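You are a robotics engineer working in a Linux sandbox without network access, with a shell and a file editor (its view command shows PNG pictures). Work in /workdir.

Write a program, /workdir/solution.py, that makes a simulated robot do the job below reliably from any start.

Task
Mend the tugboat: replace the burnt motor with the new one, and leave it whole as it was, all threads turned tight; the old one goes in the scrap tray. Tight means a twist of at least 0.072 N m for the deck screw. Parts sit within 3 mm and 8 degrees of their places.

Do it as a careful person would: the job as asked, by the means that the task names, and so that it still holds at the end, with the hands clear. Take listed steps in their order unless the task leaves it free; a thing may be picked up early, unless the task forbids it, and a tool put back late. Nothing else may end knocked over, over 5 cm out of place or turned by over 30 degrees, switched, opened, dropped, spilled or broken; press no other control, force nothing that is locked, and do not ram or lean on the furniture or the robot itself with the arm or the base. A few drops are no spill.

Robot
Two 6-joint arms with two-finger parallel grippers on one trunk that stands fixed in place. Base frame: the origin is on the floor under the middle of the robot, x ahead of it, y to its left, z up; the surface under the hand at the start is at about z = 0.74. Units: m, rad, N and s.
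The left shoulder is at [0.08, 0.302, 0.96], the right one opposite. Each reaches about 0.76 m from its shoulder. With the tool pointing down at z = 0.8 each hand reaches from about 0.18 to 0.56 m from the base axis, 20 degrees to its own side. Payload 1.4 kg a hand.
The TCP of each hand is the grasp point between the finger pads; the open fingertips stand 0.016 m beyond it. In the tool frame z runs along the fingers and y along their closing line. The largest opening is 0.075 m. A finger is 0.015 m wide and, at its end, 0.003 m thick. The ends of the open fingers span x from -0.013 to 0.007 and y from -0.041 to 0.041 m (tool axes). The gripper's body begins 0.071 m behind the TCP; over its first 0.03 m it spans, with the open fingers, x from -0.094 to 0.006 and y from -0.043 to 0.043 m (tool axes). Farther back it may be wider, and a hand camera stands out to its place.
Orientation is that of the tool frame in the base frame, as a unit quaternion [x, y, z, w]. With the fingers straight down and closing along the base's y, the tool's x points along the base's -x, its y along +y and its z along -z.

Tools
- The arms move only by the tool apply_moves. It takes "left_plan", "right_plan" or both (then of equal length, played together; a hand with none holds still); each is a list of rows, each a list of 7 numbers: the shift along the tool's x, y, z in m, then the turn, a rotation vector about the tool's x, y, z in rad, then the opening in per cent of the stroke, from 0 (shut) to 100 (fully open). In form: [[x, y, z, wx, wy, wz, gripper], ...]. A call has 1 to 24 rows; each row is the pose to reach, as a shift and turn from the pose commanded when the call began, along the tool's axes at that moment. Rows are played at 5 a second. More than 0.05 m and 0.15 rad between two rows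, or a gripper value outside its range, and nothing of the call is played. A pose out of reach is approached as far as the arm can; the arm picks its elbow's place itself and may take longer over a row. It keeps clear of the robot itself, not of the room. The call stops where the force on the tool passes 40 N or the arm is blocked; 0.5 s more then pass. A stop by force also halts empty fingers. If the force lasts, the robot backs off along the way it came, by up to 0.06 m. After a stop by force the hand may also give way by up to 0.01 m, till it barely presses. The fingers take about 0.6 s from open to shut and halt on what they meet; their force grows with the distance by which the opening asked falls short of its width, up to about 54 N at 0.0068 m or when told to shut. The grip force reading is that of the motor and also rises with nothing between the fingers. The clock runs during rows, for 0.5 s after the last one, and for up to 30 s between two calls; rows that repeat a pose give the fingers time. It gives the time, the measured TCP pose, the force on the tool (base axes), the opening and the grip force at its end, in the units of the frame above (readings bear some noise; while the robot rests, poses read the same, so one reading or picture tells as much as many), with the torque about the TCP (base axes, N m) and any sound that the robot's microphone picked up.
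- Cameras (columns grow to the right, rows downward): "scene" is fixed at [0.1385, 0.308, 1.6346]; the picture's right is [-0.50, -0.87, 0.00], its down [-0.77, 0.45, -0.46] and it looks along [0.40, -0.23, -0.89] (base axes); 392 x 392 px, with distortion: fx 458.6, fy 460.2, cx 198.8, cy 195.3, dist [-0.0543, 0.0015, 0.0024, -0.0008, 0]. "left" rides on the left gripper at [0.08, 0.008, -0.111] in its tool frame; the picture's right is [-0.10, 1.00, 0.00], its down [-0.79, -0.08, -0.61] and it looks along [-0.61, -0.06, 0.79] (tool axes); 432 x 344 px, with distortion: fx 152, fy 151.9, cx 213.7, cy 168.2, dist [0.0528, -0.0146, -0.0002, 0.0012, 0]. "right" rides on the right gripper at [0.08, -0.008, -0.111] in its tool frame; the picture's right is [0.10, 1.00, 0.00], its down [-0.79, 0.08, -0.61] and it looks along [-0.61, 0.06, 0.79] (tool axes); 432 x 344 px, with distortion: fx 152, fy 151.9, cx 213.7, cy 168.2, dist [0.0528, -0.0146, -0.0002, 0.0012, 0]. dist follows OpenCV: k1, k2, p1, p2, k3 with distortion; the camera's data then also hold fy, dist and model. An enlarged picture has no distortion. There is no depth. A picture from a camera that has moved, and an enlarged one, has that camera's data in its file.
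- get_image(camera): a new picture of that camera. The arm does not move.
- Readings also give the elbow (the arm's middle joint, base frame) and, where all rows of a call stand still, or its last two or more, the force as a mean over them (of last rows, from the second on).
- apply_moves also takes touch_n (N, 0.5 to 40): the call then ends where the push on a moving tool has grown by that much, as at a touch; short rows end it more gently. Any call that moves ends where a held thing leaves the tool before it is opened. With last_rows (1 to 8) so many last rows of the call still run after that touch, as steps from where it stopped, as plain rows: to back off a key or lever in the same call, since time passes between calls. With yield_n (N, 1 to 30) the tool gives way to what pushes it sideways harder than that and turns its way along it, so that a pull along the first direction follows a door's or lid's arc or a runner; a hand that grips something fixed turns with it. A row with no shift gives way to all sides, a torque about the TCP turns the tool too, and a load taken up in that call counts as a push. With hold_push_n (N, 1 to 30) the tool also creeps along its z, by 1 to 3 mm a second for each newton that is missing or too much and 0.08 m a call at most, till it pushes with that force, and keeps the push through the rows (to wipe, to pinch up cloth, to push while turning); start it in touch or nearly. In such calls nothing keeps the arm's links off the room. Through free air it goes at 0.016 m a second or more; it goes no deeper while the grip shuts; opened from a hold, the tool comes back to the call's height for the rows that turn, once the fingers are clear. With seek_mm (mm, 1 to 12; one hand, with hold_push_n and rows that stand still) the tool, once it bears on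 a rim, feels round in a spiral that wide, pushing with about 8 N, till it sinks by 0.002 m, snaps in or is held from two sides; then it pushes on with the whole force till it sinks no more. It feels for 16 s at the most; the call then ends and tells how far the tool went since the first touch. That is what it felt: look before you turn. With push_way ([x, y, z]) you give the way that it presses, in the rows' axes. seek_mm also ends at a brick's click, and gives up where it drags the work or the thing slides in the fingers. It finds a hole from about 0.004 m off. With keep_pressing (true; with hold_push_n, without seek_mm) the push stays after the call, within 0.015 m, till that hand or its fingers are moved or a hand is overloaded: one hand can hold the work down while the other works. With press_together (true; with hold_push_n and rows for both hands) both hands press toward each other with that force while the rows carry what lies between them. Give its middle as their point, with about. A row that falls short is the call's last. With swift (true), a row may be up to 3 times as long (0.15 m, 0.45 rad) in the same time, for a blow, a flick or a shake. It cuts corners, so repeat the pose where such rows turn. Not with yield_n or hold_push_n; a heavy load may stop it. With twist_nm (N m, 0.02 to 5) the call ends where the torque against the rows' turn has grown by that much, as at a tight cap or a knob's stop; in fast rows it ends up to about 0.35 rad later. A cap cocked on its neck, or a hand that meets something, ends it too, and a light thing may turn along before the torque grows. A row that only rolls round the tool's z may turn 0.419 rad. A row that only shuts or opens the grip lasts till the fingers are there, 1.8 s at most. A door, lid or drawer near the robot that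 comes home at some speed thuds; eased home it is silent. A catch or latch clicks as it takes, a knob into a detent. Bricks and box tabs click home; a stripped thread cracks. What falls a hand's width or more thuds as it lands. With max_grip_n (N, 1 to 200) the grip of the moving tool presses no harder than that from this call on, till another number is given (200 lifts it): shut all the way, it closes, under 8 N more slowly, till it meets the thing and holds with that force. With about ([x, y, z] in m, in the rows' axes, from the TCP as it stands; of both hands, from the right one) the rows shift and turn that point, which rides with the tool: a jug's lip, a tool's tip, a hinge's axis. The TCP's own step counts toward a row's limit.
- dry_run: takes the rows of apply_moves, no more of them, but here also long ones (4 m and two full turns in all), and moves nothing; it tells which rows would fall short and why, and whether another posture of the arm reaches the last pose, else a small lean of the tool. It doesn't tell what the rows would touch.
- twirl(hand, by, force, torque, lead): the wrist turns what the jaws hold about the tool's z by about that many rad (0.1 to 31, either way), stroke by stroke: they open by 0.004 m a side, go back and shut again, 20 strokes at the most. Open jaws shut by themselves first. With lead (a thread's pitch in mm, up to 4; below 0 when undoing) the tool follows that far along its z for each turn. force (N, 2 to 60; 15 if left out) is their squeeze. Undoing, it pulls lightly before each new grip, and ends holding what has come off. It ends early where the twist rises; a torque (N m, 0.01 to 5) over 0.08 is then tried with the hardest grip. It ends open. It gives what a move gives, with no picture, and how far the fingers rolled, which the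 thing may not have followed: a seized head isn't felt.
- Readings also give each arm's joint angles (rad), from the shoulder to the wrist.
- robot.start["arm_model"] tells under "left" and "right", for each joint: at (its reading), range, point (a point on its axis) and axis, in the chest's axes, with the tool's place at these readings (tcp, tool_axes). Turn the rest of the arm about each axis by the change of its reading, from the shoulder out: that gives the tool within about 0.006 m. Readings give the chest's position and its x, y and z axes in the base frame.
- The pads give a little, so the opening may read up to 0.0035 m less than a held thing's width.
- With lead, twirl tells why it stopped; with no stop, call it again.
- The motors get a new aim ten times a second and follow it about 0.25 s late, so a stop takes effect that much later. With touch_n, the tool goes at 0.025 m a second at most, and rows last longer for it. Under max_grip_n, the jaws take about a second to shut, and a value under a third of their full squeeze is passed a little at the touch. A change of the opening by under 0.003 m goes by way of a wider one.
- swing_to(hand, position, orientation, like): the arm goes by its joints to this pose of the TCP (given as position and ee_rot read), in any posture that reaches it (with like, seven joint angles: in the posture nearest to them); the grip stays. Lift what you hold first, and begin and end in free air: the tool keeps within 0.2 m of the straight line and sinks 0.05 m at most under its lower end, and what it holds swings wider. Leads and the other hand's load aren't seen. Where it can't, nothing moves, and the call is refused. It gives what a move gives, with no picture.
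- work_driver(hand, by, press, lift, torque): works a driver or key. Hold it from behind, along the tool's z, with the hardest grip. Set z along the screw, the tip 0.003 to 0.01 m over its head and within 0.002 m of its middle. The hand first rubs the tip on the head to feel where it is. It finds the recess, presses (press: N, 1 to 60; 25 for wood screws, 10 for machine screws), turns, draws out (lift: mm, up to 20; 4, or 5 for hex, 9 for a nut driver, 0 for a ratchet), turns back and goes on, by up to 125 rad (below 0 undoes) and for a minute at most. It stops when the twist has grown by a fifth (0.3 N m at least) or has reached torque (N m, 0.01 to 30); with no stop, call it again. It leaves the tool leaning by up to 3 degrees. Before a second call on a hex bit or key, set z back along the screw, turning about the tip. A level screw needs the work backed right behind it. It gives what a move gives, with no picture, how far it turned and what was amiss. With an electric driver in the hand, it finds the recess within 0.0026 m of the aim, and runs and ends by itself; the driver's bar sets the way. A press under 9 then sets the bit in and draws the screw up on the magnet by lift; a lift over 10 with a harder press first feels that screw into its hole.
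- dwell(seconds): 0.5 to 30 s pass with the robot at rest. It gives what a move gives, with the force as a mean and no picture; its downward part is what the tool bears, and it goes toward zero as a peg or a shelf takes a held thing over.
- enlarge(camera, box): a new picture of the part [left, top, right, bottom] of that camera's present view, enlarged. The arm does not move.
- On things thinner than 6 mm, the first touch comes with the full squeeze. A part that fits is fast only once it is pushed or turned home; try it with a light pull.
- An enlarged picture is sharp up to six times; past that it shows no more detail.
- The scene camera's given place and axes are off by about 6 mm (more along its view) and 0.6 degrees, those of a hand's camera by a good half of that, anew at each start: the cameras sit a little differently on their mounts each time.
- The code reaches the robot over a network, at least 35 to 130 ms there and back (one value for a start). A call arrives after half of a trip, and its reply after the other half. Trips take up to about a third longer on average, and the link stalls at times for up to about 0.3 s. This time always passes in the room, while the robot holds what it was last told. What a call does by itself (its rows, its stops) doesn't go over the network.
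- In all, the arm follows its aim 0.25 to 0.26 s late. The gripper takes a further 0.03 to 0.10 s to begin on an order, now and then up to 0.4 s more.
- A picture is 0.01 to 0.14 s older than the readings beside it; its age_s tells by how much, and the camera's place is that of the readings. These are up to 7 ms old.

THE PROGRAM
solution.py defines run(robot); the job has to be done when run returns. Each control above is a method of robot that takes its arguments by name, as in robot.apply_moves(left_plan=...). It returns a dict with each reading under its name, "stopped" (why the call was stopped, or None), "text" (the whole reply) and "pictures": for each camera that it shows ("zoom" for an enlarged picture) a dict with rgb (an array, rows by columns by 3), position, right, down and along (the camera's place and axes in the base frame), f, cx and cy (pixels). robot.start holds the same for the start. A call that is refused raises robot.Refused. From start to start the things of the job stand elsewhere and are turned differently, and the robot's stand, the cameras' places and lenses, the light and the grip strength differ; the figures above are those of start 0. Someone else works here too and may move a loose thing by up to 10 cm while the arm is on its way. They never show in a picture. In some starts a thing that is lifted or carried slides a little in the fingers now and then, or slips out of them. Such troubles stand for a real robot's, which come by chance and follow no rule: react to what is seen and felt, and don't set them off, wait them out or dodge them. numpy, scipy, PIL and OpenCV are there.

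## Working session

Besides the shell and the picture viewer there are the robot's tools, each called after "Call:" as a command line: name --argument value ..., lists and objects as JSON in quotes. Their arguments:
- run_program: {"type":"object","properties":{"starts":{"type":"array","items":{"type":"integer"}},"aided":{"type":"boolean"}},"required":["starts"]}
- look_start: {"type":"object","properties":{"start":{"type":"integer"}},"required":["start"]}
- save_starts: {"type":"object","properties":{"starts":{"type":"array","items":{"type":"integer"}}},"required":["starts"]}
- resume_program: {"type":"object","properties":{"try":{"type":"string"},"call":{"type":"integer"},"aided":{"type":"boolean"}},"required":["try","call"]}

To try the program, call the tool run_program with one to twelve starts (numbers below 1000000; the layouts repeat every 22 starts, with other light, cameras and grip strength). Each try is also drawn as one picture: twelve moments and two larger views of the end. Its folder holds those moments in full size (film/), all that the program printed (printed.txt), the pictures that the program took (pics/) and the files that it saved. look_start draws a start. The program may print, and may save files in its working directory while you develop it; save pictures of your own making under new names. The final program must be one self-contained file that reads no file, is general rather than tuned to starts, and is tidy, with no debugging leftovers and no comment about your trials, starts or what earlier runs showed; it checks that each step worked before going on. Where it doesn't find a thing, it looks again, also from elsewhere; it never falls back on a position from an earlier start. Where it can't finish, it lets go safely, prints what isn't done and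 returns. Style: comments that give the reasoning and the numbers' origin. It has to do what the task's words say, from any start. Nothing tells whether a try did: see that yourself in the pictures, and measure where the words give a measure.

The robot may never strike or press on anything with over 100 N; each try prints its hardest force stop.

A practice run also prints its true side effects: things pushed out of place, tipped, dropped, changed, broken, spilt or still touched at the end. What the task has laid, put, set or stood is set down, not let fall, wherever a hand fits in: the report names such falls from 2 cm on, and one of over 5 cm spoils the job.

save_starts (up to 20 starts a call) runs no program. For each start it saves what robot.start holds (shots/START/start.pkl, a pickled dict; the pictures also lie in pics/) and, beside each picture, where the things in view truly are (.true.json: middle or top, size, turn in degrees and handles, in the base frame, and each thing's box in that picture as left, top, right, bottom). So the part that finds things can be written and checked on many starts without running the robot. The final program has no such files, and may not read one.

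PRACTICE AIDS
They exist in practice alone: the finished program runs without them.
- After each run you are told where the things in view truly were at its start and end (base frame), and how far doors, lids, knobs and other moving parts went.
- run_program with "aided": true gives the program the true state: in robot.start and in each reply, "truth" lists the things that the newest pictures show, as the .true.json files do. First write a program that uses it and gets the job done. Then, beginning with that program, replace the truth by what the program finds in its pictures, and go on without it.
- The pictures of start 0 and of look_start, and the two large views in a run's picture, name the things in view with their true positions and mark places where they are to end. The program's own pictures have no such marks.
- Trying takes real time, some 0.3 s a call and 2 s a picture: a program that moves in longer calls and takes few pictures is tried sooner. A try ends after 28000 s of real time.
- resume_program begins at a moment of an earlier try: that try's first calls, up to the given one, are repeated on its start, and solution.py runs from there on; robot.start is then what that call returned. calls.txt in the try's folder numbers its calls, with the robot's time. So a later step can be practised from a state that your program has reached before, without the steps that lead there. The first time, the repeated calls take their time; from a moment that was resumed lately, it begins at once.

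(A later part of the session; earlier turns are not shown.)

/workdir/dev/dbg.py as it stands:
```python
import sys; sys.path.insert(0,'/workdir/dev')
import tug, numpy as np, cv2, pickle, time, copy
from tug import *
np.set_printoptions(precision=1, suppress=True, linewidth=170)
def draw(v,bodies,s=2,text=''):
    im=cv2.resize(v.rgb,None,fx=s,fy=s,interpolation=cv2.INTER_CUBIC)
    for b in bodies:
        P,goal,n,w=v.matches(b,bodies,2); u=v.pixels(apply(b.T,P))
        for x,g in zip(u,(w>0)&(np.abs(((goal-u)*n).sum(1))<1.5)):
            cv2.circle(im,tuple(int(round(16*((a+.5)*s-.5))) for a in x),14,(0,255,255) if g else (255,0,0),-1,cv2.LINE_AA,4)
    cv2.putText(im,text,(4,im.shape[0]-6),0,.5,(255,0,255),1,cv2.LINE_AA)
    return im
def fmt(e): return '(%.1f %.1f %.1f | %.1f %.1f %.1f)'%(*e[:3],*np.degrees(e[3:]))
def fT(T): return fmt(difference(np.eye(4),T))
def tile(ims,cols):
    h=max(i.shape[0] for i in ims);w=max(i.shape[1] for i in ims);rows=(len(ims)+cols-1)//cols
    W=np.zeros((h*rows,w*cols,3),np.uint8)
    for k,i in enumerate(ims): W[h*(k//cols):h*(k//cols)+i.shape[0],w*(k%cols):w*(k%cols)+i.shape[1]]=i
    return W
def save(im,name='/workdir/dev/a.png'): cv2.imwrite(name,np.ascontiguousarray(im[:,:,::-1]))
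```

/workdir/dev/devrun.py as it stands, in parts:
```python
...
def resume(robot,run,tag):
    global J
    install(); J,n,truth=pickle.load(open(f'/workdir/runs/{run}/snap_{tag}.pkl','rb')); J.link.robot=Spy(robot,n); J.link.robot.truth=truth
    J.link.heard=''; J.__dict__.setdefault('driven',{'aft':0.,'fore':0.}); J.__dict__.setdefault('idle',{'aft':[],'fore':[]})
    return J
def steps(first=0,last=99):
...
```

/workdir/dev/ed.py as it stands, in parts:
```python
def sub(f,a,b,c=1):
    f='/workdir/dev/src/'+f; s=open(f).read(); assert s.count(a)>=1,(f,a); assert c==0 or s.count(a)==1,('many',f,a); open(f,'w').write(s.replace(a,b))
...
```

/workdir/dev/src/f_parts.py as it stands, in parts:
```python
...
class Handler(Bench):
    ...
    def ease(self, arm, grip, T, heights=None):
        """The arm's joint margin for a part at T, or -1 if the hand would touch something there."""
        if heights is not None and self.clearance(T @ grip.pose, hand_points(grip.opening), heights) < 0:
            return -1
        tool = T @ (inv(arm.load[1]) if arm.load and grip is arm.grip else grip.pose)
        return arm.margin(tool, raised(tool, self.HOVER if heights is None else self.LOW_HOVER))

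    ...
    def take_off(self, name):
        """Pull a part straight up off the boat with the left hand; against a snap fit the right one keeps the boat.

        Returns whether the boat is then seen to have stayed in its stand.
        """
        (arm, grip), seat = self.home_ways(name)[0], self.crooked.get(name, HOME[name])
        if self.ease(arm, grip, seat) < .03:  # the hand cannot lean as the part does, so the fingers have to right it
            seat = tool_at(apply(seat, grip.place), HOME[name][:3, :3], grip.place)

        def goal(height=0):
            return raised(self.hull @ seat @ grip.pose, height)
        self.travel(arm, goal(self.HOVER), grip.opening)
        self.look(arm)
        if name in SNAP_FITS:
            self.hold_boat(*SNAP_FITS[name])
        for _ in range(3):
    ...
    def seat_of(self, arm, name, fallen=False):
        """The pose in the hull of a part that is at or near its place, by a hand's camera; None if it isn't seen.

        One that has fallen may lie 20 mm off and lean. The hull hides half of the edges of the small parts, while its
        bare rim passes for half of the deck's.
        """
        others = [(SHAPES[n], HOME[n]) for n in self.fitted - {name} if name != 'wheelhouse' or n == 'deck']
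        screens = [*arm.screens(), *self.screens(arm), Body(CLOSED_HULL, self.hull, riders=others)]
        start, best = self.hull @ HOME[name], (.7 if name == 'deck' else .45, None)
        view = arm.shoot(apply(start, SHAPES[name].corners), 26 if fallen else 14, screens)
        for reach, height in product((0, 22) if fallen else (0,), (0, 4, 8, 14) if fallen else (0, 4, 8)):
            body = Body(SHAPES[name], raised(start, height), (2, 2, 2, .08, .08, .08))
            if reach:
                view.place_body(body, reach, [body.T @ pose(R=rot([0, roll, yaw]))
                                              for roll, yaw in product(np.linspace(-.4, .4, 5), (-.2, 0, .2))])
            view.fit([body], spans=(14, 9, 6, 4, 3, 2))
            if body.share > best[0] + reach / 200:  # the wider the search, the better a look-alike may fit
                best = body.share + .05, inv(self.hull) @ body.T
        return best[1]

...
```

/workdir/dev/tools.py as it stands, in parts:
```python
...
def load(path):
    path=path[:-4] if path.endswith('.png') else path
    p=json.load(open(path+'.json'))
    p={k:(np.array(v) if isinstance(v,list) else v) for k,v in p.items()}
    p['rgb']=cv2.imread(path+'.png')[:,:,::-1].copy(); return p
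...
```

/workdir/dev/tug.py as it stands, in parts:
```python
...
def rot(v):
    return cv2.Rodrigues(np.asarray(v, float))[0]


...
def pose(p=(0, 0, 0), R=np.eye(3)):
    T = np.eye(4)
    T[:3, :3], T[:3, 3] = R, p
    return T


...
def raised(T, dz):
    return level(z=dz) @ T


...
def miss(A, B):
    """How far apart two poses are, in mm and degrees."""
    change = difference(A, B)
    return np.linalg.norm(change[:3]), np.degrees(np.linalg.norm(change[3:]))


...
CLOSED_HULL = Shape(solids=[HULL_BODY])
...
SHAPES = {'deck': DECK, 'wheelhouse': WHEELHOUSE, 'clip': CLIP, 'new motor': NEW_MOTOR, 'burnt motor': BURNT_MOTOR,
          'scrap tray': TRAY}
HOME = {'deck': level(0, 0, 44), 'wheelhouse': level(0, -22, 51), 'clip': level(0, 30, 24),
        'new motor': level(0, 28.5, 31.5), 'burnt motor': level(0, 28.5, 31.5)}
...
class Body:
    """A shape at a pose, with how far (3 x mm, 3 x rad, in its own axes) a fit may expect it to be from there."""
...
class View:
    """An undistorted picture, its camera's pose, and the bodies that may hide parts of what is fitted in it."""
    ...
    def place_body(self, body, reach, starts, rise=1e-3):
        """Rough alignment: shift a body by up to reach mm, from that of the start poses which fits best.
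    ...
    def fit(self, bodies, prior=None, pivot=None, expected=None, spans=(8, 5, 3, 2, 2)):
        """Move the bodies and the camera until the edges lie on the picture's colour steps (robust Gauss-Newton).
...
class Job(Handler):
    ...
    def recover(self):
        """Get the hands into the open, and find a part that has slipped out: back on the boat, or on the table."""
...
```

View /workdir/runs/066_start65/film.png

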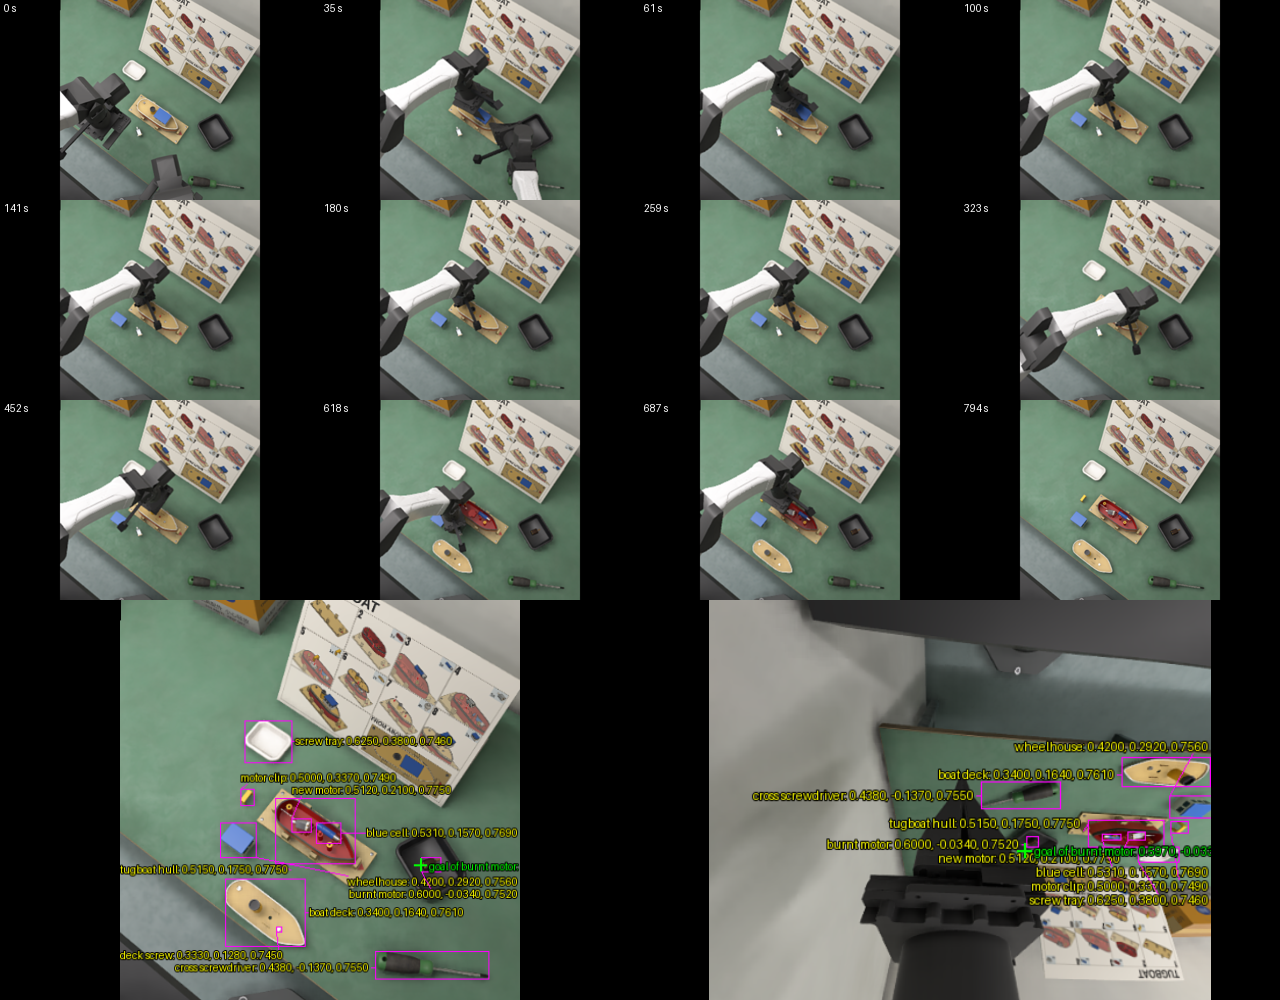

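```bash
cd /workdir; sed -n '/^#359 .travel/,/^#363 .find/p' runs/066_start65/log.txt | cut -c1-200; grep -n "T@.*new motor" runs/066_start65/log.txt | tail -2
```

```text
#359 .travel left (0.5 31.3 93.1 | 127.0 -127.5 0.0) 54
      v70 93/116 108/120 cam (0.3 0.4 0.5 | -0.0 -0.0 0.2) body (-0.2 -0.7 0.1 | -0.0 0.0 -0.4)
      v71 32/106 cam (-0.0 0.0 0.0 | 0.0 0.0 0.0) body (0.9 27.3 31.1 | -1.3 -1.1 -2.1)
      v72 31/104 cam (-0.0 -0.0 -0.0 | -0.0 0.0 0.0) body (0.8 28.1 36.0 | -2.8 -0.7 -1.1)
      v73 30/106 cam (-0.0 0.0 0.0 | 0.0 0.0 0.0) body (0.7 26.9 39.4 | -1.4 0.0 -0.9)
      v74 26/104 cam (0.0 -0.0 -0.0 | -0.0 -0.0 -0.0) body (-0.3 28.7 46.0 | -1.0 -0.6 -2.6)
      v75 45/104 cam (-0.0 0.0 0.0 | 0.0 0.0 -0.0) body (-2.0 31.3 30.4 | -6.0 11.0 13.4)
      v76 39/105 cam (-0.0 0.0 0.0 | 0.0 0.0 -0.0) body (-2.3 30.2 35.4 | -2.2 11.3 14.9)
      v77 37/107 cam (0.0 -0.0 0.0 | -0.0 -0.0 -0.0) body (-2.6 28.7 39.3 | -0.8 11.5 15.0)
      v78 39/107 cam (0.0 -0.0 -0.0 | -0.0 -0.0 -0.0) body (-2.8 26.4 45.8 | 0.2 12.1 15.9)
#363 .find new motor
417:   T@340 new motor [-85.  30.   8.] yaw 59.0 tilt 0 [ 0. 15.]
444:   T@352 new motor [-84.  31.  41.] yaw 59.0 tilt 0 [33. 49.]
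```

```bash
cd /workdir/runs/066_start65; python3 -c "
import cv2,numpy as np,pickle
a=cv2.imread('v075.jpg'); rgb=pickle.load(open('v075.pkl','rb'))[0]
b=cv2.resize(rgb[:,:,::-1],(a.shape[1],a.shape[0]),interpolation=cv2.INTER_CUBIC)
cv2.imwrite('/tmp/x.png',np.hstack([a,b]))"; sed -n '/^def motor_shape/,/^HOME/p' ../../dev/src/b_shapes.py | head -60
```

```text
def motor_shape(new):
    """Origin in the middle of the body, shaft along y: a 20 mm can with flats 15 mm apart, a cap and a coupling.

    The burnt motor is dark all over. The new one's round sides mirror the mat, so only its top and white ends count.
    """
    def along_y(section, *ys):
        return np.vstack([np.c_[section[:, 0], np.full(len(section), y), section[:, 1]] for y in ys])
    section = circle(0, 0, 0, 9.8, 36).clip([-10, -7.5, 0], [10, 7.5, 0])
    top, ends = contour(oblong(6.6, 10.5, 7.5) + (0, 2, 0), GREY_ON_GREEN, 1.5), WHITE if new else None
    return Shape([top[top[:, 1] > -8]] if new else [],
                 [Solid(along_y(section, -12.5, -8.5), ends), Solid(along_y(circle(0, 0, 0, 2.5), 16, 24.5), ends, 1.),
                  Solid(along_y(section, -12.5, 12.5), None if new else (-1, -.6, 0))])


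def hand_shape(gap):
    """The fingers, gap apart, and the gripper's body, in the tool frame."""
    def line(a, b, out, n, start, end):
        return edge(a + np.linspace(start, end, n)[:, None] * (b - a), unit(b - a), out, DARK)
    edges, solids = [], [Solid(box((-94, 8), (-gap / 2 - 32, gap / 2 + 32), (-110, -48)))]
    for side in (1, -1):
        back, front = (np.array(p) * [1, side, 1] + [0, side * gap / 2, 0] for p in (
            [[6, 2.8, 15.5], [6, 7.6, -11.3], [6, 12.8, -24], [6, 30, -50]],
            [[6, 0, 15.5], [-6.4, 0, 15.5], [-26.9, .5, -9], [-70, 0, -50], [6, 0, -50]]))
        edges += [line(back[0], back[1], (0, side, 0), 14, .1, .9), line(back[1], back[2], (0, side, 0), 14, .1, 1),
                  line(front[0], back[0], UP, 4, .3, .6), line(front[0], front[1], (0, -side, 0), 8, .25, .85),
                  line(front[1], front[2], (0, -side, 0), 14, .15, 1)]
        solids.append(Solid(np.r_[back[[0, 1, 3]], front]))
    return Shape(edges, solids)


def hand_points(gap):
    """The corners of the fingers, the gripper's body, the camera and the wrist, in the tool frame."""
    fingers = [(x, side * (gap / 2 + thick * k), z) for k in (0, 1) for side in (1, -1) for x, thick, z in (
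        (6, 3, 15.5), (-6, 3, 15.5), (6, 5, 3), (-16, 5, 3), (6, 8, -10), (-27, 8, -10), (6, 15, -30),
        (-38, 11, -20), (-49, 15, -30), (-60, 22, -40), (6, 30, -50), (-70, 30, -50))]
    return np.r_[fingers, box(np.linspace(-100, 12, 5), np.linspace(-50, 50, 5), (-66, -110)),
                 box((60, 78, 94), (-24, 0, 24), (-108, -135)), box((-95, 10), (-50, 50), (-170, -240))]


SCREWS = {'aft': (9, 70), 'fore': (-5, -35)}
FUNNEL = (0, 22)
STAND = Shape([contour(oblong(42, 116, 8), WOOD, 4)]
              + [contour(circle(x, y, 8.5, 3.4), METAL, 1.7) for x, y in product((-34, 34), (-109, 109))],
              [Solid(box((-42, 42), (-116, 116), (0, 8)))])
HULL_BODY = Solid(np.r_[gunwale(48, 1.2)[::3], gunwale(8)[::3] * [.9, .87, 1]])
CLOSED_HULL = Shape(solids=[HULL_BODY])
OPEN_HULL = Shape([contour(gunwale(48, -1.2), GREY_ON_RED, 4, inward=True)]
                  + [contour(circle(x, y, 48, 5.4), (0, 1, -.5), 2) for x, y in SCREWS.values()],
                  [HULL_BODY, Solid(post(0, -12, 2.5, 48, 63))])
# The other parts have their origins on their undersides; HOME says where these lie in the hull.
DECK = Shape([contour(gunwale(12, 1.2), WHITE, 5), contour(gunwale(12, -1.2), WHITE, 5, inward=True)],
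             [Solid(np.r_[gunwale(4, 1.2)[::3], gunwale(7, 1.2)[::3]]), Solid(box((-20, 20), (-50, 50), (0, 4))),
              Solid(post(*FUNNEL, 10, 7, 34)), Solid(post(*FUNNEL, 10, 34, 42), (-1, 0, 0), 2)])
WHEELHOUSE = Shape(solids=[Solid(box((-20.1, 20.1), (-27, 27), (31, 33)), BLUE, 2.5),
                           Solid(box((-18.7, 18.7), (-25, 25), (0, 31)), WHITE, 2.5)])
CLIP = Shape(solids=[Solid(box(xs, (-5, 5), zs), YELLOW)
                     for xs, zs in (((-13.4, 13.4), (16, 18)), ((-13.4, -11), (0, 16.5)), ((11, 13.4), (0, 16.5)))])
NEW_MOTOR, BURNT_MOTOR = motor_shape(True), motor_shape(False)
SCREW_CAP = Shape(solids=[Solid(np.r_[circle(0, 0, -1.4, 4.4), circle(0, 0, 0, 3.5)], METAL, 1.)])
# The tray's outer wall mirrors the mat, so only its rim counts.
```

View /tmp/x.png

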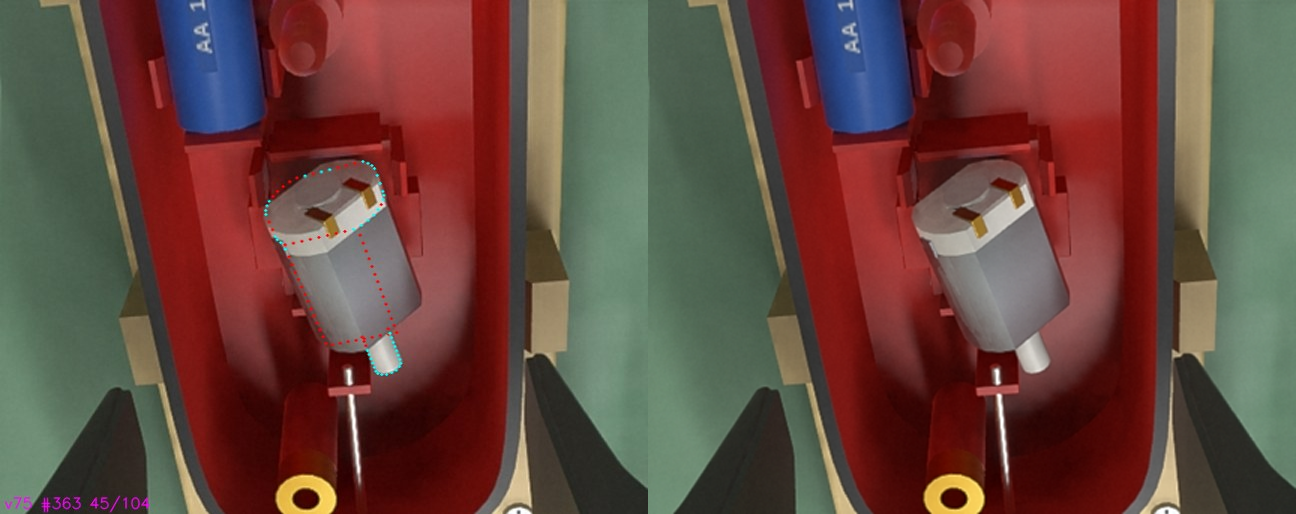

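```bash
cd /workdir; for r in 064_start* 065_start* 066_start*; do :; done; for d in runs/064_start* runs/065_start* runs/066_start*; do echo "== $d"; awk '/ recover$/{f=1} f&&/^      v/{print} /take_off|\.find|fetch|undo/{f=0}' $d/log.txt | cut -c1-140 | awk '{split($2,a,"/"); if (NF>0 && a[2]>0 && $3=="cam" && a[1]/a[2]>.45) print}' | head -6; done; sed -n '/def place_body/,/def swing_camera/p' dev/src/c_vision.py; sed -n '/^class View/,/def pixels/p' dev/src/c_vision.py
```

```text
== runs/064_start58
      v125 92/189 cam (0.0 -0.0 0.0 | -0.0 -0.0 0.0) body (-1.2 -0.7 40.6 | 0.9 0.1 -0.4)
== runs/064_start59
== runs/064_start60
== runs/064_start65
      v129 94/190 cam (0.0 -0.0 0.0 | -0.0 -0.0 0.0) body (-1.7 -0.1 41.6 | 3.2 -1.5 1.7)
== runs/065_start58
      v40 186/189 cam (-0.0 -0.0 0.0 | 0.0 0.0 -0.0) body (2.5 -1.3 57.9 | -7.8 7.5 0.1)
      v41 98/190 cam (0.0 0.0 -0.0 | 0.0 0.0 0.0) body (13.9 0.0 44.2 | -4.5 2.9 3.0)
      v42 126/189 cam (0.0 0.0 -0.0 | 0.0 0.0 0.0) body (9.3 -0.4 49.8 | -5.8 4.4 1.9)
      v43 175/189 cam (0.0 0.0 -0.0 | 0.0 -0.0 0.0) body (3.6 -1.1 56.6 | -7.7 6.8 0.1)
      v44 186/189 cam (-0.0 0.0 -0.0 | 0.0 0.0 0.0) body (2.6 -1.2 57.7 | -7.8 7.4 0.0)
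== runs/065_start59
      v46 79/91 cam (0.0 0.0 -0.0 | -0.0 -0.0 -0.0) body (-1.8 29.0 26.9 | 0.5 -0.2 -0.8)
      v47 81/95 cam (0.0 0.0 0.0 | 0.0 -0.0 -0.0) body (-1.8 28.6 27.8 | 0.4 -0.3 -0.9)
      v48 80/95 cam (0.0 0.0 0.0 | 0.0 -0.0 -0.0) body (-1.7 28.2 28.6 | 0.4 -0.6 -1.0)
      v50 79/91 cam (0.0 0.0 -0.0 | -0.0 -0.0 0.0) body (-1.8 29.5 26.7 | 1.8 -0.3 -0.8)
      v51 80/95 cam (-0.0 0.0 0.0 | 0.0 0.0 0.0) body (-1.8 28.6 27.8 | 0.5 -0.3 -0.9)
      v52 77/95 cam (-0.0 -0.0 0.0 | 0.0 0.0 0.0) body (-1.7 27.6 29.0 | -1.0 -0.8 -1.1)
== runs/065_start60
      v15 44/88 cam (0.0 0.0 0.0 | 0.0 -0.0 -0.0) body (18.6 -23.9 50.6 | -0.3 -2.1 -6.2)
      v16 48/106 cam (0.0 -0.0 -0.0 | -0.0 -0.0 -0.0) body (16.7 -23.6 55.1 | 0.0 2.0 -10.0)
      v17 103/113 cam (-0.0 -0.0 0.0 | -0.0 0.0 0.0) body (7.8 -23.2 57.6 | 1.0 20.9 -4.5)
      v18 84/113 cam (-0.0 0.0 0.0 | 0.0 0.0 -0.0) body (8.0 -23.7 64.8 | 0.9 20.1 -4.7)
== runs/065_start61
      v37 187/188 cam (-0.0 -0.0 -0.0 | 0.0 0.0 -0.0) body (0.7 -1.4 45.1 | -0.0 0.6 1.4)
      v38 187/188 cam (0.0 -0.0 0.0 | -0.0 -0.0 0.0) body (0.5 -1.4 45.3 | 0.0 0.7 1.4)
      v39 187/188 cam (0.0 -0.0 0.0 | -0.0 -0.0 0.0) body (0.3 -1.3 45.6 | 0.1 0.9 1.5)
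      v41 187/188 cam (-0.0 -0.0 -0.0 | 0.0 0.0 -0.0) body (0.7 -1.4 45.1 | -0.0 0.6 1.4)
      v42 187/188 cam (-0.0 0.0 0.0 | -0.0 -0.0 -0.0) body (0.4 -1.3 45.4 | 0.1 0.8 1.5)
      v43 173/188 cam (-0.0 0.0 0.0 | -0.0 0.0 -0.0) body (-0.5 -0.8 46.6 | 0.5 1.3 1.8)
== runs/065_start62
      v13 100/115 cam (-0.0 0.0 -0.0 | 0.0 0.0 0.0) body (3.7 -27.6 52.8 | 0.8 5.7 -7.6)
      v14 92/98 cam (-0.0 0.0 0.0 | 0.0 0.0 0.0) body (4.1 -25.2 53.9 | 5.2 5.4 -7.6)
      v17 70/94 cam (0.0 0.0 -0.0 | 0.0 -0.0 -0.0) body (6.4 -28.1 52.0 | 0.2 0.8 -8.0)
      v18 75/95 cam (-0.0 -0.0 0.0 | -0.0 0.0 -0.0) body (7.0 -28.3 54.6 | 0.1 0.1 -7.6)
      v19 72/95 cam (-0.0 -0.0 0.0 | 0.0 0.0 -0.0) body (7.1 -28.4 55.4 | -0.0 -1.5 -8.3)
      v20 74/121 cam (-0.0 -0.0 -0.0 | -0.0 0.0 -0.0) body (11.4 -29.4 65.2 | -0.8 -12.0 -8.3)
== runs/065_start63
      v110 188/189 cam (0.0 -0.0 -0.0 | -0.0 -0.0 -0.0) body (-1.1 -0.9 44.1 | -0.0 0.7 0.5)
      v111 189/189 cam (0.0 -0.0 0.0 | -0.0 -0.0 -0.0) body (-1.3 -0.9 44.4 | -0.0 0.8 0.6)
      v112 189/189 cam (0.0 -0.0 0.0 | -0.0 -0.0 -0.0) body (-1.5 -0.9 44.7 | -0.0 1.0 0.6)
      v114 188/189 cam (0.0 -0.0 -0.0 | -0.0 -0.0 -0.0) body (-1.1 -0.9 44.1 | -0.0 0.7 0.5)
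      v115 189/189 cam (-0.0 0.0 0.0 | -0.0 0.0 -0.0) body (-1.5 -0.9 44.6 | 0.0 1.0 0.6)
      v116 170/189 cam (-0.0 0.0 0.0 | -0.0 0.0 -0.0) body (-3.0 -0.1 46.4 | 0.7 1.8 1.2)
== runs/065_start64
      v51 60/72 cam (0.0 0.0 -0.0 | 0.0 -0.0 -0.0) body (-1.3 27.5 33.3 | -2.7 0.9 1.2)
      v52 62/72 cam (0.0 0.0 0.0 | 0.0 -0.0 -0.0) body (-1.3 27.0 34.9 | -0.9 0.2 1.0)
      v53 59/72 cam (0.0 0.0 0.0 | 0.0 -0.0 -0.0) body (-1.3 26.2 37.3 | 1.6 -0.9 0.7)
      v55 56/72 cam (-0.0 0.0 -0.0 | 0.0 0.0 0.0) body (-1.2 27.6 32.9 | 0.0 -22.4 1.5)
      v56 61/72 cam (-0.0 0.0 0.0 | 0.0 0.0 0.0) body (-1.3 26.9 35.0 | 1.0 -23.1 1.2)
      v57 51/72 cam (-0.0 -0.0 0.0 | 0.0 0.0 0.0) body (-1.3 25.9 37.9 | 1.5 -25.7 0.7)
== runs/065_start65
== runs/066_start58
== runs/066_start59
== runs/066_start60
      v10 93/103 cam (0.0 -0.0 -0.0 | -0.0 -0.0 -0.0) body (-0.0 -22.1 52.0 | -0.3 0.0 -0.8)
      v11 93/103 cam (0.0 0.0 0.0 | 0.0 -0.0 -0.0) body (-0.1 -22.1 52.3 | -0.3 0.2 -0.7)
      v12 92/103 cam (0.0 0.0 0.0 | 0.0 -0.0 -0.0) body (-0.2 -22.2 52.6 | -0.3 0.3 -0.7)
      v13 91/103 cam (0.0 0.0 0.0 | 0.0 -0.0 -0.0) body (-1.5 -22.3 54.5 | -0.3 2.7 -0.7)
      v14 93/103 cam (0.0 -0.0 -0.0 | -0.0 -0.0 -0.0) body (-0.0 -22.1 52.0 | -0.3 0.0 -0.8)
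      v15 93/103 cam (0.0 0.0 0.0 | 0.0 -0.0 -0.0) body (-0.1 -22.1 52.3 | -0.3 0.2 -0.7)
== runs/066_start61
      v38 186/188 cam (0.0 0.0 -0.0 | 0.0 -0.0 0.0) body (-1.7 -2.1 44.6 | -0.1 0.8 0.4)
      v39 187/188 cam (0.0 0.0 0.0 | 0.0 -0.0 0.0) body (-1.9 -2.0 44.9 | -0.0 0.9 0.4)
      v40 187/188 cam (0.0 0.0 0.0 | -0.0 -0.0 0.0) body (-2.1 -2.0 45.1 | 0.0 1.0 0.5)
      v42 186/188 cam (0.0 -0.0 -0.0 | -0.0 -0.0 -0.0) body (-1.7 -2.1 44.6 | -0.1 0.8 0.4)
      v43 187/188 cam (-0.0 0.0 0.0 | -0.0 0.0 -0.0) body (-2.1 -2.0 45.0 | 0.0 1.0 0.4)
      v44 171/188 cam (-0.0 0.0 0.0 | -0.0 0.0 -0.0) body (-3.1 -1.4 46.3 | 0.5 1.5 0.9)
== runs/066_start63
      v104 189/189 cam (0.0 0.0 0.0 | 0.0 -0.0 0.0) body (-0.4 -2.3 44.1 | -0.0 0.7 -0.9)
      v105 189/189 cam (0.0 0.0 0.0 | 0.0 -0.0 0.0) body (-0.6 -2.3 44.3 | -0.0 0.9 -0.9)
      v106 189/189 cam (0.0 0.0 0.0 | -0.0 -0.0 0.0) body (-0.8 -2.2 44.6 | 0.1 1.1 -0.8)
      v108 189/189 cam (0.0 -0.0 0.0 | -0.0 -0.0 -0.0) body (-0.4 -2.3 44.1 | 0.0 0.7 -0.9)
      v109 189/189 cam (-0.0 -0.0 0.0 | -0.0 -0.0 -0.0) body (-0.8 -2.2 44.5 | 0.1 1.1 -0.8)
      v110 172/189 cam (-0.0 -0.0 0.0 | -0.0 0.0 -0.0) body (-2.2 -1.6 46.1 | 0.6 1.8 -0.3)
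== runs/066_start65
    def place_body(self, body, reach, starts, rise=1e-3):
        """Rough alignment: shift a body by up to reach mm, from that of the start poses which fits best.

        Along the line of sight the shortest shift is taken, with rise mm in z counting like 1 mm in x or y.
        """
        best, eye, scale = (0, body.T), self.camera[:3, 3], np.array([1, 1, rise])
        reach *= self.f / np.linalg.norm(body.T[:3, 3] - eye)
        for body.T in starts:
            score, points, pixels, _ = self.slide([body], reach)
            if score > best[0]:
                rays, ways = unit(self.rays(pixels) / scale), (points - eye) / scale
                best = (score, pose((rays * (rays * ways).sum(1)[:, None] - ways).mean(0) * scale) @ body.T)
        body.T = body.expected = best[1]

    def fit(self, bodies, prior=None, pivot=None, expected=None, spans=(8, 5, 3, 2, 2)):
        """Move the bodies and the camera until the edges lie on the picture's colour steps (robust Gauss-Newton).

        The camera is taken to be off from the expected pose by a shift of the pivot and a turn about it, with the
        covariance prior; without one it is held. Returns that shift and turn, and their covariance after the fit.
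        """
        prior = np.eye(6) * 1e-12 if prior is None else prior
        expected = self.camera if expected is None else expected
        mount = pose(expected[:3, 3] if pivot is None else pivot)
        lever = inv(mount) @ expected
        change = difference(mount, self.camera @ inv(lever))
        scale = np.concatenate([np.sqrt(np.diag(prior))] + [body.spread for body in bodies])
        stiffness = np.diag(1 / scale ** 2)
        stiffness[:6, :6] = np.linalg.inv(prior)
        for span in spans:
            found = [self.matches(body, bodies, span) for body in bodies]
            for tolerance in np.maximum(1.2, span * np.array([1, .7, .5, .4])):
                offsets = [difference(np.eye(4), inv(body.expected) @ body.T) for body in bodies]
                H, pull = stiffness.copy(), -stiffness @ np.concatenate([change] + offsets)
                for k, (body, (local, goal, normal, weight)) in enumerate(zip(bodies, found), 1):
                    points = apply(body.T, local)
                    c = apply(inv(self.camera), points)
                    error = ((goal - self.pixels(points)) * normal).sum(1)
                    slope = np.c_[normal, -(normal * c[:, :2]).sum(1) / c[:, 2]] * self.f / c[:, 2:]
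                    slope = slope @ self.camera[:3, :3].T
                    own = slope @ body.T[:3, :3]
                    J = np.zeros((len(points), len(scale)))
                    J[:, :6] = -np.c_[slope, np.cross(points - mount[:3, 3] - change[:3], slope)]
                    J[:, 6 * k:6 * k + 6] = np.c_[own, np.cross(local, own)]
                    # Neighbouring points err alike, so each counts as good to 2 px only.
                    w = weight * np.clip(1 - (error / tolerance) ** 2, 0, 1) ** 2 / 2 ** 2
                    H += J.T @ (J * w[:, None])
                    pull += J.T @ (w * error)
                    body.seen, body.matched = len(points), int(((weight > 0) & (np.abs(error) < 1.5)).sum())
                covariance = np.linalg.inv(H * np.outer(scale, scale)) * np.outer(scale, scale)
                move = (covariance @ pull).reshape(-1, 6)
                change = change + move[0]
                self.camera = nudged(mount, change) @ lever
                for body, m in zip(bodies, move[1:]):
                    body.T = body.T @ nudged(np.eye(4), m)
        return change, covariance[:6, :6]


def camera_pose(picture):
    u, _, vt = np.linalg.svd(np.c_[picture['right'], picture['down'], picture['along']])
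    return pose(1000 * np.array(picture['position']), u @ vt)


class Lens:
    def __init__(self, link, name):
        picture = link.robot.start['pictures'][name]
        self.link, self.name, self.pose = link, name, camera_pose(picture)
        self.f, self.centre = picture['f'], np.array([picture['cx'], picture['cy']])
        self.size, self.checked = np.array(picture['rgb'].shape[1::-1], float), False

    def shoot(self, camera, points=None, margin=0., screens=()):
        """An enlarged picture that just holds the points and margin mm round them (without points: all there is)."""
        half, middle = self.size / 2, self.size / 2
        if points is not None:
            c = apply(inv(camera), np.atleast_2d(points))
            depth = np.maximum(c[:, 2:], 30)
            u, pad = self.centre + self.f * c[:, :2] / depth, self.f * margin / depth
            low, high = (u - pad).min(0).clip(0, self.size), (u + pad).max(0).clip(0, self.size)
            half = half * np.clip(((high - low) / self.size).max(), 1 / 6, 1)  # sharp up to six times
            middle = np.clip((low + high) / 2, half, self.size - half)
        reply = self.link.call('enlarge', camera=self.name, box=np.r_[middle - half, middle + half].tolist())
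        return View(reply['pictures']['zoom'], camera, screens)


class View:
    """An undistorted picture, its camera's pose, and the bodies that may hide parts of what is fitted in it."""
    PAD = 160  # px; room for the widest slide, turn and zoom together

    def __init__(self, picture, camera, screens=()):
        self.rgb, self.f, self.centre = picture['rgb'], picture['f'], np.array([picture['cx'], picture['cy']])
        self.smooth = cv2.GaussianBlur(self.rgb.astype('f4'), (0, 0), .8)
        self.camera, self.screens, self.maps = camera.copy(), list(screens), {}

    def pixels(self, points):
```

```bash
cd /workdir/dev; cat > /tmp/t_roll.py <<'EOF'
import sys; sys.path.insert(0,'/workdir/dev')
from dbg import *
def test(path,name,rolls):
    rgb,f,c,cam,Ts=pickle.load(open(path,'rb'))
    view=View({'rgb':rgb,'f':f,'cx':c[0],'cy':c[1]},cam,[Body(CLOSED_HULL,np.eye(4))])
    for height in (0,4,8,14):
        body=Body(SHAPES[name],raised(HOME[name],height),(2,2,2,.08,.08,.08))
        t=time.time()
        view.place_body(body,22,[body.T@pose(R=rot([0,roll,yaw])) for roll,yaw in product(rolls,(-.2,0,.2))])
        view.fit([body],spans=(14,9,6,4,3,2))
        print(path[-25:],name,height,body.matched,body.seen,round(body.share,2),fT(body.T),'%.1fs'%(time.time()-t))
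for rolls in (np.linspace(-.4,.4,5),np.linspace(-.8,.8,9)):
    print(rolls)
    test('/workdir/runs/066_start65/v075.pkl','new motor',rolls)
    test('/workdir/runs/065_start64/v055.pkl','burnt motor',rolls)
    test('/workdir/runs/065_start60/v017.pkl','wheelhouse',rolls)
EOF
python3 /tmp/t_roll.py
```

```text
[-0.4 -0.2  0.   0.2  0.4]
runs/066_start65/v075.pkl new motor 0 43 103 0.42 (-2.1 31.0 31.4 | -3.4 -22.7 14.8) 0.3s
runs/066_start65/v075.pkl new motor 4 39 105 0.37 (-2.3 30.1 35.7 | -2.1 11.3 14.9) 0.1s
runs/066_start65/v075.pkl new motor 8 37 107 0.35 (-2.6 28.8 39.1 | -0.8 11.4 15.0) 0.1s
runs/066_start65/v075.pkl new motor 14 35 103 0.34 (-2.5 26.0 45.5 | -2.6 -23.7 15.8) 0.1s
runs/065_start64/v055.pkl burnt motor 0 56 72 0.78 (-1.2 27.8 32.6 | -1.0 -11.8 1.7) 0.2s
runs/065_start64/v055.pkl burnt motor 4 63 72 0.88 (-1.3 26.9 35.0 | -0.8 0.1 1.0) 0.0s
runs/065_start64/v055.pkl burnt motor 8 60 72 0.83 (-1.3 26.1 37.8 | 2.2 -1.1 0.5) 0.0s
runs/065_start64/v055.pkl burnt motor 14 42 72 0.58 (-1.2 24.0 44.5 | 7.5 -11.1 -1.2) 0.0s
runs/065_start60/v017.pkl wheelhouse 0 117 129 0.91 (7.7 -22.9 55.5 | 0.9 21.0 -4.7) 0.4s
runs/065_start60/v017.pkl wheelhouse 4 115 128 0.9 (7.7 -23.1 57.0 | 1.0 20.9 -4.6) 0.4s
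runs/065_start60/v017.pkl wheelhouse 8 105 128 0.82 (7.8 -23.1 57.5 | 1.0 20.9 -4.6) 0.1s
runs/065_start60/v017.pkl wheelhouse 14 88 128 0.69 (8.0 -23.5 61.0 | 0.8 20.4 -4.6) 0.1s
[-0.8 -0.6 -0.4 -0.2  0.   0.2  0.4  0.6  0.8]
runs/066_start65/v075.pkl new motor 0 51 102 0.5 (-2.1 30.6 32.6 | -1.9 -46.2 16.0) 0.3s
runs/066_start65/v075.pkl new motor 4 62 101 0.61 (-2.2 29.5 35.6 | -5.3 -36.3 16.1) 0.1s
runs/066_start65/v075.pkl new motor 8 53 102 0.52 (-2.5 28.3 38.9 | -2.8 -44.0 16.1) 0.1s
runs/066_start65/v075.pkl new motor 14 44 102 0.43 (-2.6 26.1 45.3 | -0.8 -42.0 16.1) 0.1s
runs/065_start64/v055.pkl burnt motor 0 56 72 0.78 (-1.2 27.8 32.6 | -1.0 -11.8 1.7) 0.2s
runs/065_start64/v055.pkl burnt motor 4 63 72 0.88 (-1.3 26.9 35.0 | -0.8 0.1 1.0) 0.1s
runs/065_start64/v055.pkl burnt motor 8 41 72 0.57 (-1.3 26.1 39.1 | 0.9 34.3 0.6) 0.1s
runs/065_start64/v055.pkl burnt motor 14 42 72 0.58 (-1.2 24.0 44.5 | 7.5 -11.1 -1.2) 0.1s
runs/065_start60/v017.pkl wheelhouse 0 117 129 0.91 (7.7 -22.9 55.5 | 0.9 21.0 -4.7) 0.4s
runs/065_start60/v017.pkl wheelhouse 4 115 128 0.9 (7.7 -23.1 57.0 | 1.0 20.9 -4.6) 0.3s
runs/065_start60/v017.pkl wheelhouse 8 105 128 0.82 (7.8 -23.1 57.5 | 1.0 20.9 -4.6) 0.1s
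runs/065_start60/v017.pkl wheelhouse 14 88 128 0.69 (8.0 -23.5 61.0 | 0.8 20.4 -4.6) 0.1s
```

```bash
cd /workdir/dev; python3 - <<'EOF'
from ed import *
sub('f_parts.py','np.linspace(-.4, .4, 5), (-.2, 0, .2))])','np.linspace(-.8, .8, 9), (-.2, 0, .2))])')
sub('f_parts.py','''        if self.ease(arm, grip, seat) < .03:  # the hand cannot lean as the part does, so the fingers have to right it
''','''        if miss(seat, HOME[name])[1] > 20 or self.ease(arm, grip, seat) < .03:  # the hand cannot lean like the part
''')
EOF
./build.sh; cd ..; cat > solution.py <<'EOF'
import sys; sys.path.insert(0,'/workdir/dev')
import devrun as D
from dbg import *
def run(robot):
    J=D.resume(robot,'066_start65','err357')
    J.recover()
    D.steps(7,8)
EOF
sed -n '355,360p' runs/066_start65/calls.txt | cut -c1-200
```

```text
355 623.5 s apply_moves
356 625.3 s apply_moves
357 628.1 s apply_moves
358 629.8 s apply_moves
359 632.0 s apply_moves
360 632.2 s dry_run
```

Call:
resume_program --try "066_start65" --call 357 --aided true

```text
start 65: the program crashed; ended at 681 s after 64 calls; force stops 0; side effects: none; picture: runs/067_start65/film.png
truly, at the start (base frame, m): tugboat hull middle [0.515, 0.176, 0.775], turned -90.0 degrees; new motor middle [0.43, 0.206, 0.748], turned 59.0 degrees; boat deck middle [0.515, 0.176, 0.805], turned -90.0 degrees; wheelhouse middle [0.515, 0.154, 0.808], turned -90.0 degrees; scrap tray top [0.596, -0.033, 0.744], turned -116.0 degrees; cross screwdriver middle [0.438, -0.137, 0.755], turned -62.0 degrees; scrap tray middle [0.596, -0.033, 0.752], turned -116.0 degrees; screw tray middle [0.625, 0.38, 0.746], turned -90.0 degrees
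truly, at the end (base frame, m): tugboat hull middle [0.515, 0.175, 0.775], turned -90.0 degrees; new motor middle [0.512, 0.21, 0.775], turned 104.0 degrees; boat deck middle [0.34, 0.164, 0.761], turned -91.0 degrees; blue cell middle [0.531, 0.157, 0.769], turned -90.0 degrees; motor clip middle [0.5, 0.337, 0.749], turned -88.0 degrees; deck screw middle [0.333, 0.128, 0.745], turned 60.0 degrees; wheelhouse middle [0.42, 0.292, 0.756], turned -90.0 degrees; burnt motor middle [0.6, -0.034, 0.752], turned -31.0 degrees; scrap tray top [0.597, -0.033, 0.744], turned -116.0 degrees; cross screwdriver middle [0.438, -0.137, 0.755], turned -62.0 degrees; screw tray middle [0.625, 0.38, 0.746], turned -90.0 degrees
Traceback (most recent call last):
  File "solution.py", line 6, in run
    J.recover()
    ~~~~~~~~~^^
  File "/workdir/dev/devrun.py", line 44, in g
    try: return f(s,*a,**k)
                ~^^^^^^^^^^
  File "/workdir/dev/tug.py", line 1769, in recover
    self.find(name)
    ~~~~~~~~~^^^^^^
  File "/workdir/dev/devrun.py", line 35, in g
    r=f(s,*a,**k); after(s,r,*a,**k); return r
  File "/workdir/dev/devrun.py", line 44, in g
    try: return f(s,*a,**k)
                ~^^^^^^^^^^
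  File "/workdir/dev/tug.py", line 1070, in find
    raise Failed(f'the {name} is not to be seen standing on the table')
tug.Failed: the new motor is not to be seen standing on the table
```

```bash
cd /workdir; cp dev/final_v2.py solution.py; head -20 runs/067_start65/log.txt | cut -c1-200; sed -n '/def shows/,/def place_body/p' dev/src/c_vision.py
```

```text
#357 recover
   #358 jaws left tip [ 0.7 31.  70.5] off (-0.3 0.0 -0.1 | 0.0 0.0 0.0) F [ 0.   0.7 -0.1] M [-0.01, 0.02, -0.03] gap 32.0 ff 0.1
#359 .release_boat
#359 .travel left (0.5 31.3 93.1 | 127.0 -127.5 0.0) 54
      v1 94/117 108/120 cam (-0.4 0.0 0.2 | -0.0 0.1 0.1) body (-0.2 -0.7 0.1 | -0.0 0.0 -0.4)
      v2 32/106 cam (-0.0 0.0 0.0 | 0.0 0.0 0.0) body (1.0 27.5 31.4 | -0.7 -1.4 -1.9)
      v3 32/104 cam (-0.0 -0.0 -0.0 | -0.0 0.0 0.0) body (1.0 28.4 36.0 | -2.3 -1.3 -1.0)
      v4 32/106 cam (-0.0 0.0 0.0 | 0.0 0.0 0.0) body (0.8 27.2 39.4 | -1.6 -0.1 -0.8)
      v5 29/105 cam (0.0 -0.0 -0.0 | -0.0 -0.0 0.0) body (-0.2 28.9 46.2 | -0.4 -0.4 -2.6)
      v6 32/104 cam (0.0 -0.0 -0.0 | -0.0 -0.0 -0.0) body (-1.8 41.3 31.8 | -0.0 -11.0 1.0)
      v7 41/105 cam (-0.0 0.0 -0.0 | 0.0 0.0 -0.0) body (-2.1 30.3 35.6 | -2.2 11.3 14.9)
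      v8 38/106 cam (0.0 -0.0 0.0 | -0.0 -0.0 -0.0) body (-2.5 28.9 39.2 | -1.2 11.7 14.9)
      v9 41/107 cam (0.0 -0.0 0.0 | -0.0 -0.0 -0.0) body (-2.7 26.8 45.5 | -0.4 11.8 16.2)
#363 .find new motor
      v10 2/47 cam (0.0 -0.0 0.0 | -0.0 -0.0 0.0) body (-33.3 -62.1 7.5 | -0.0 -0.0 -152.1)
      v11 9/38 cam (0.0 -0.0 0.0 | -0.0 -0.0 -0.0) body (32.4 -70.8 7.5 | -0.0 -0.0 -175.4)
      v12 17/67 cam (-0.0 0.0 -0.0 | 0.0 0.0 0.0) body (213.1 -44.0 7.7 | -0.0 0.0 9.8)
      v13 16/82 cam (-0.0 -0.0 0.0 | 0.0 0.0 0.0) body (-179.9 67.2 7.5 | -0.0 0.0 94.8)
      v14 26/97 cam (0.0 -0.0 0.0 | 0.0 0.0 -0.0) body (-151.8 -45.8 7.4 | -0.0 -0.0 -5.9)
      v15 19/55 cam (-0.0 0.0 -0.0 | 0.0 -0.0 -0.0) body (-266.6 -139.1 7.5 | 0.0 0.0 90.1)
    def shows(self, points, bodies=(), grow=-.7):
        u = self.pixels(points)
        shown = (u > 2).all(1) & (u < np.array(self.rgb.shape[1::-1]) - 3).all(1)
        for body in (*bodies, *self.screens):
            shown[shown] = ~body.hides(points[shown], self.camera[:3, 3], grow if body in bodies else max(grow, 1.))
        return shown

    def sample(self, pixels):
        return cv2.remap(self.smooth, pixels.astype('f4'), None, cv2.INTER_LINEAR, borderMode=cv2.BORDER_REPLICATE)

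    def outline(self, body, bodies):
        """A body's visible edge points (in its own frame), with their pixels, outward normals and colour weights."""
        e = body.edges(self.camera[:3, 3])
        e = e[self.shows(apply(body.T, e[:, :3]), bodies)]
        u, along, out = (self.pixels(apply(body.T, e[:, :3] + .1 * d)) for d in (0, e[:, 3:6], e[:, 6:9]))
        normal = unit(along - u)[:, ::-1] * [-1, 1]
        return e[:, :3], u, normal * np.where((normal * (out - u)).sum(1) < 0, -1, 1)[:, None], e[:, 9:]

    def matches(self, body, bodies, span):
        """For each edge point the pixel of the nearest clear colour step, and a weight (0 if there is none)."""
        points, u, normal, colour = self.outline(body, bodies)
        if not len(u):
            return points, u, normal, np.zeros(0)
        across = u[:, None] + np.arange(-span - 3, span + 4)[:, None] * normal[:, None]
        profile = np.mean([self.sample(across + a * normal[:, None, ::-1] * [-1, 1]) for a in (-1, 0, 1)], axis=0)
        f = (profile * colour[:, None]).sum(2)
        step = (f[:, :-4] + 2 * f[:, 1:-3] - 2 * f[:, 3:-1] - f[:, 4:]) / 3
        step /= 60 + .5 * np.percentile(profile.max(2), 75, axis=1)[:, None]  # alike in dim and in bright light
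        s, mid, i = np.arange(-span, span + 1), step[:, 1:-1], np.arange(len(u))
        peaks = (mid >= step[:, :-2]) & (mid > step[:, 2:]) & (mid > .05)  # weaker steps are grain or soft shadows
        merit = np.where(peaks, np.sqrt(np.abs(mid)) * np.exp(-.5 * (s / (.8 * span)) ** 2), 0)
        k = merit.argmax(1)
        a, b, c = step[i, k], step[i, k + 1], step[i, k + 2]
        offset = s[k] + np.clip(.5 * (a - c) / np.minimum(a - 2 * b + c, -1e-9), -.5, .5)
        return points, u + normal * offset[:, None], normal, np.where(merit[i, k] > 0, np.clip(b / .15, 0, 1), 0)

    def step_map(self, colour, sector, stride):
        """The picture's steps in one colour and one of 16 directions, widened to the stride and padded for sliding."""
        key = (*colour, sector, stride)
        if key not in self.maps:
            f, angle = (self.smooth @ colour).astype('f4'), sector * np.pi / 8
            step = -(np.cos(angle) * cv2.Sobel(f, -1, 1, 0) + np.sin(angle) * cv2.Sobel(f, -1, 0, 1)) / 3
            step = (step / (60 + .5 * cv2.blur(self.smooth.max(2), (9, 9))) - .02).clip(0, .15).astype('f4')
            step = cv2.GaussianBlur(cv2.dilate(step, np.ones((stride | 1, stride | 1), 'u1')), (0, 0), .5 + stride / 3)
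            self.maps[key] = np.pad(step, self.PAD)
        return self.maps[key]

    def slide(self, bodies, reach, turns=(0,), zooms=(0,)):
        """Slide (by up to reach px), turn and scale the bodies' edges to where most of them lie on colour steps.

        Returns the score, the edge points, their best pixels and the scale.
        """
        found = [self.outline(body, bodies) for body in bodies]
        points = np.vstack([apply(body.T, f[0]) for body, f in zip(bodies, found)])
        u, normal, colour = (np.vstack([f[k] for f in found]) for k in (1, 2, 3))
        best = (0, points, u, 1)
        if len(u) < 10:
            return best
        stride = int(np.clip(reach / 12, 2, 5))
        reach, arm = int(min(reach, 80) / stride) * stride, u - u.mean(0)
        sectors = np.round(np.arctan2(normal[:, 1], normal[:, 0]) * 8 / np.pi).astype(int) % 16
        maps = [self.step_map(c, sector, stride) for c, sector in zip(colour, sectors)]
        for turn, zoom in product(turns, zooms):
            moved = u + zoom * arm + np.radians(turn) * arm[:, ::-1] * [-1, 1]
            score = sum(m[y - reach:y + reach + 1:stride, x - reach:x + reach + 1:stride]
                        for m, (x, y) in zip(maps, np.round(moved).astype(int) + self.PAD)) / len(u)
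            if score.max() > best[0]:
                shift = np.array(np.unravel_index(score.argmax(), score.shape))[::-1] * stride - reach
                best = (score.max(), points, moved + shift, 1 + zoom)
        return best

    def swing_camera(self, bodies, reach, **search):
        """Rough alignment that puts the error down to the camera."""
        score, points, pixels, scale = self.slide(bodies, reach, **search)
        if score:
            self.camera[:3, 3] += (self.camera[:3, 3] - points.mean(0)) * (1 / scale - 1)
            turn = Rotation.align_vectors(unit(points - self.camera[:3, 3]), self.rays(pixels))[0]
            self.camera[:3, :3] = turn.as_matrix() @ self.camera[:3, :3]

    def place_body(self, body, reach, starts, rise=1e-3):
```

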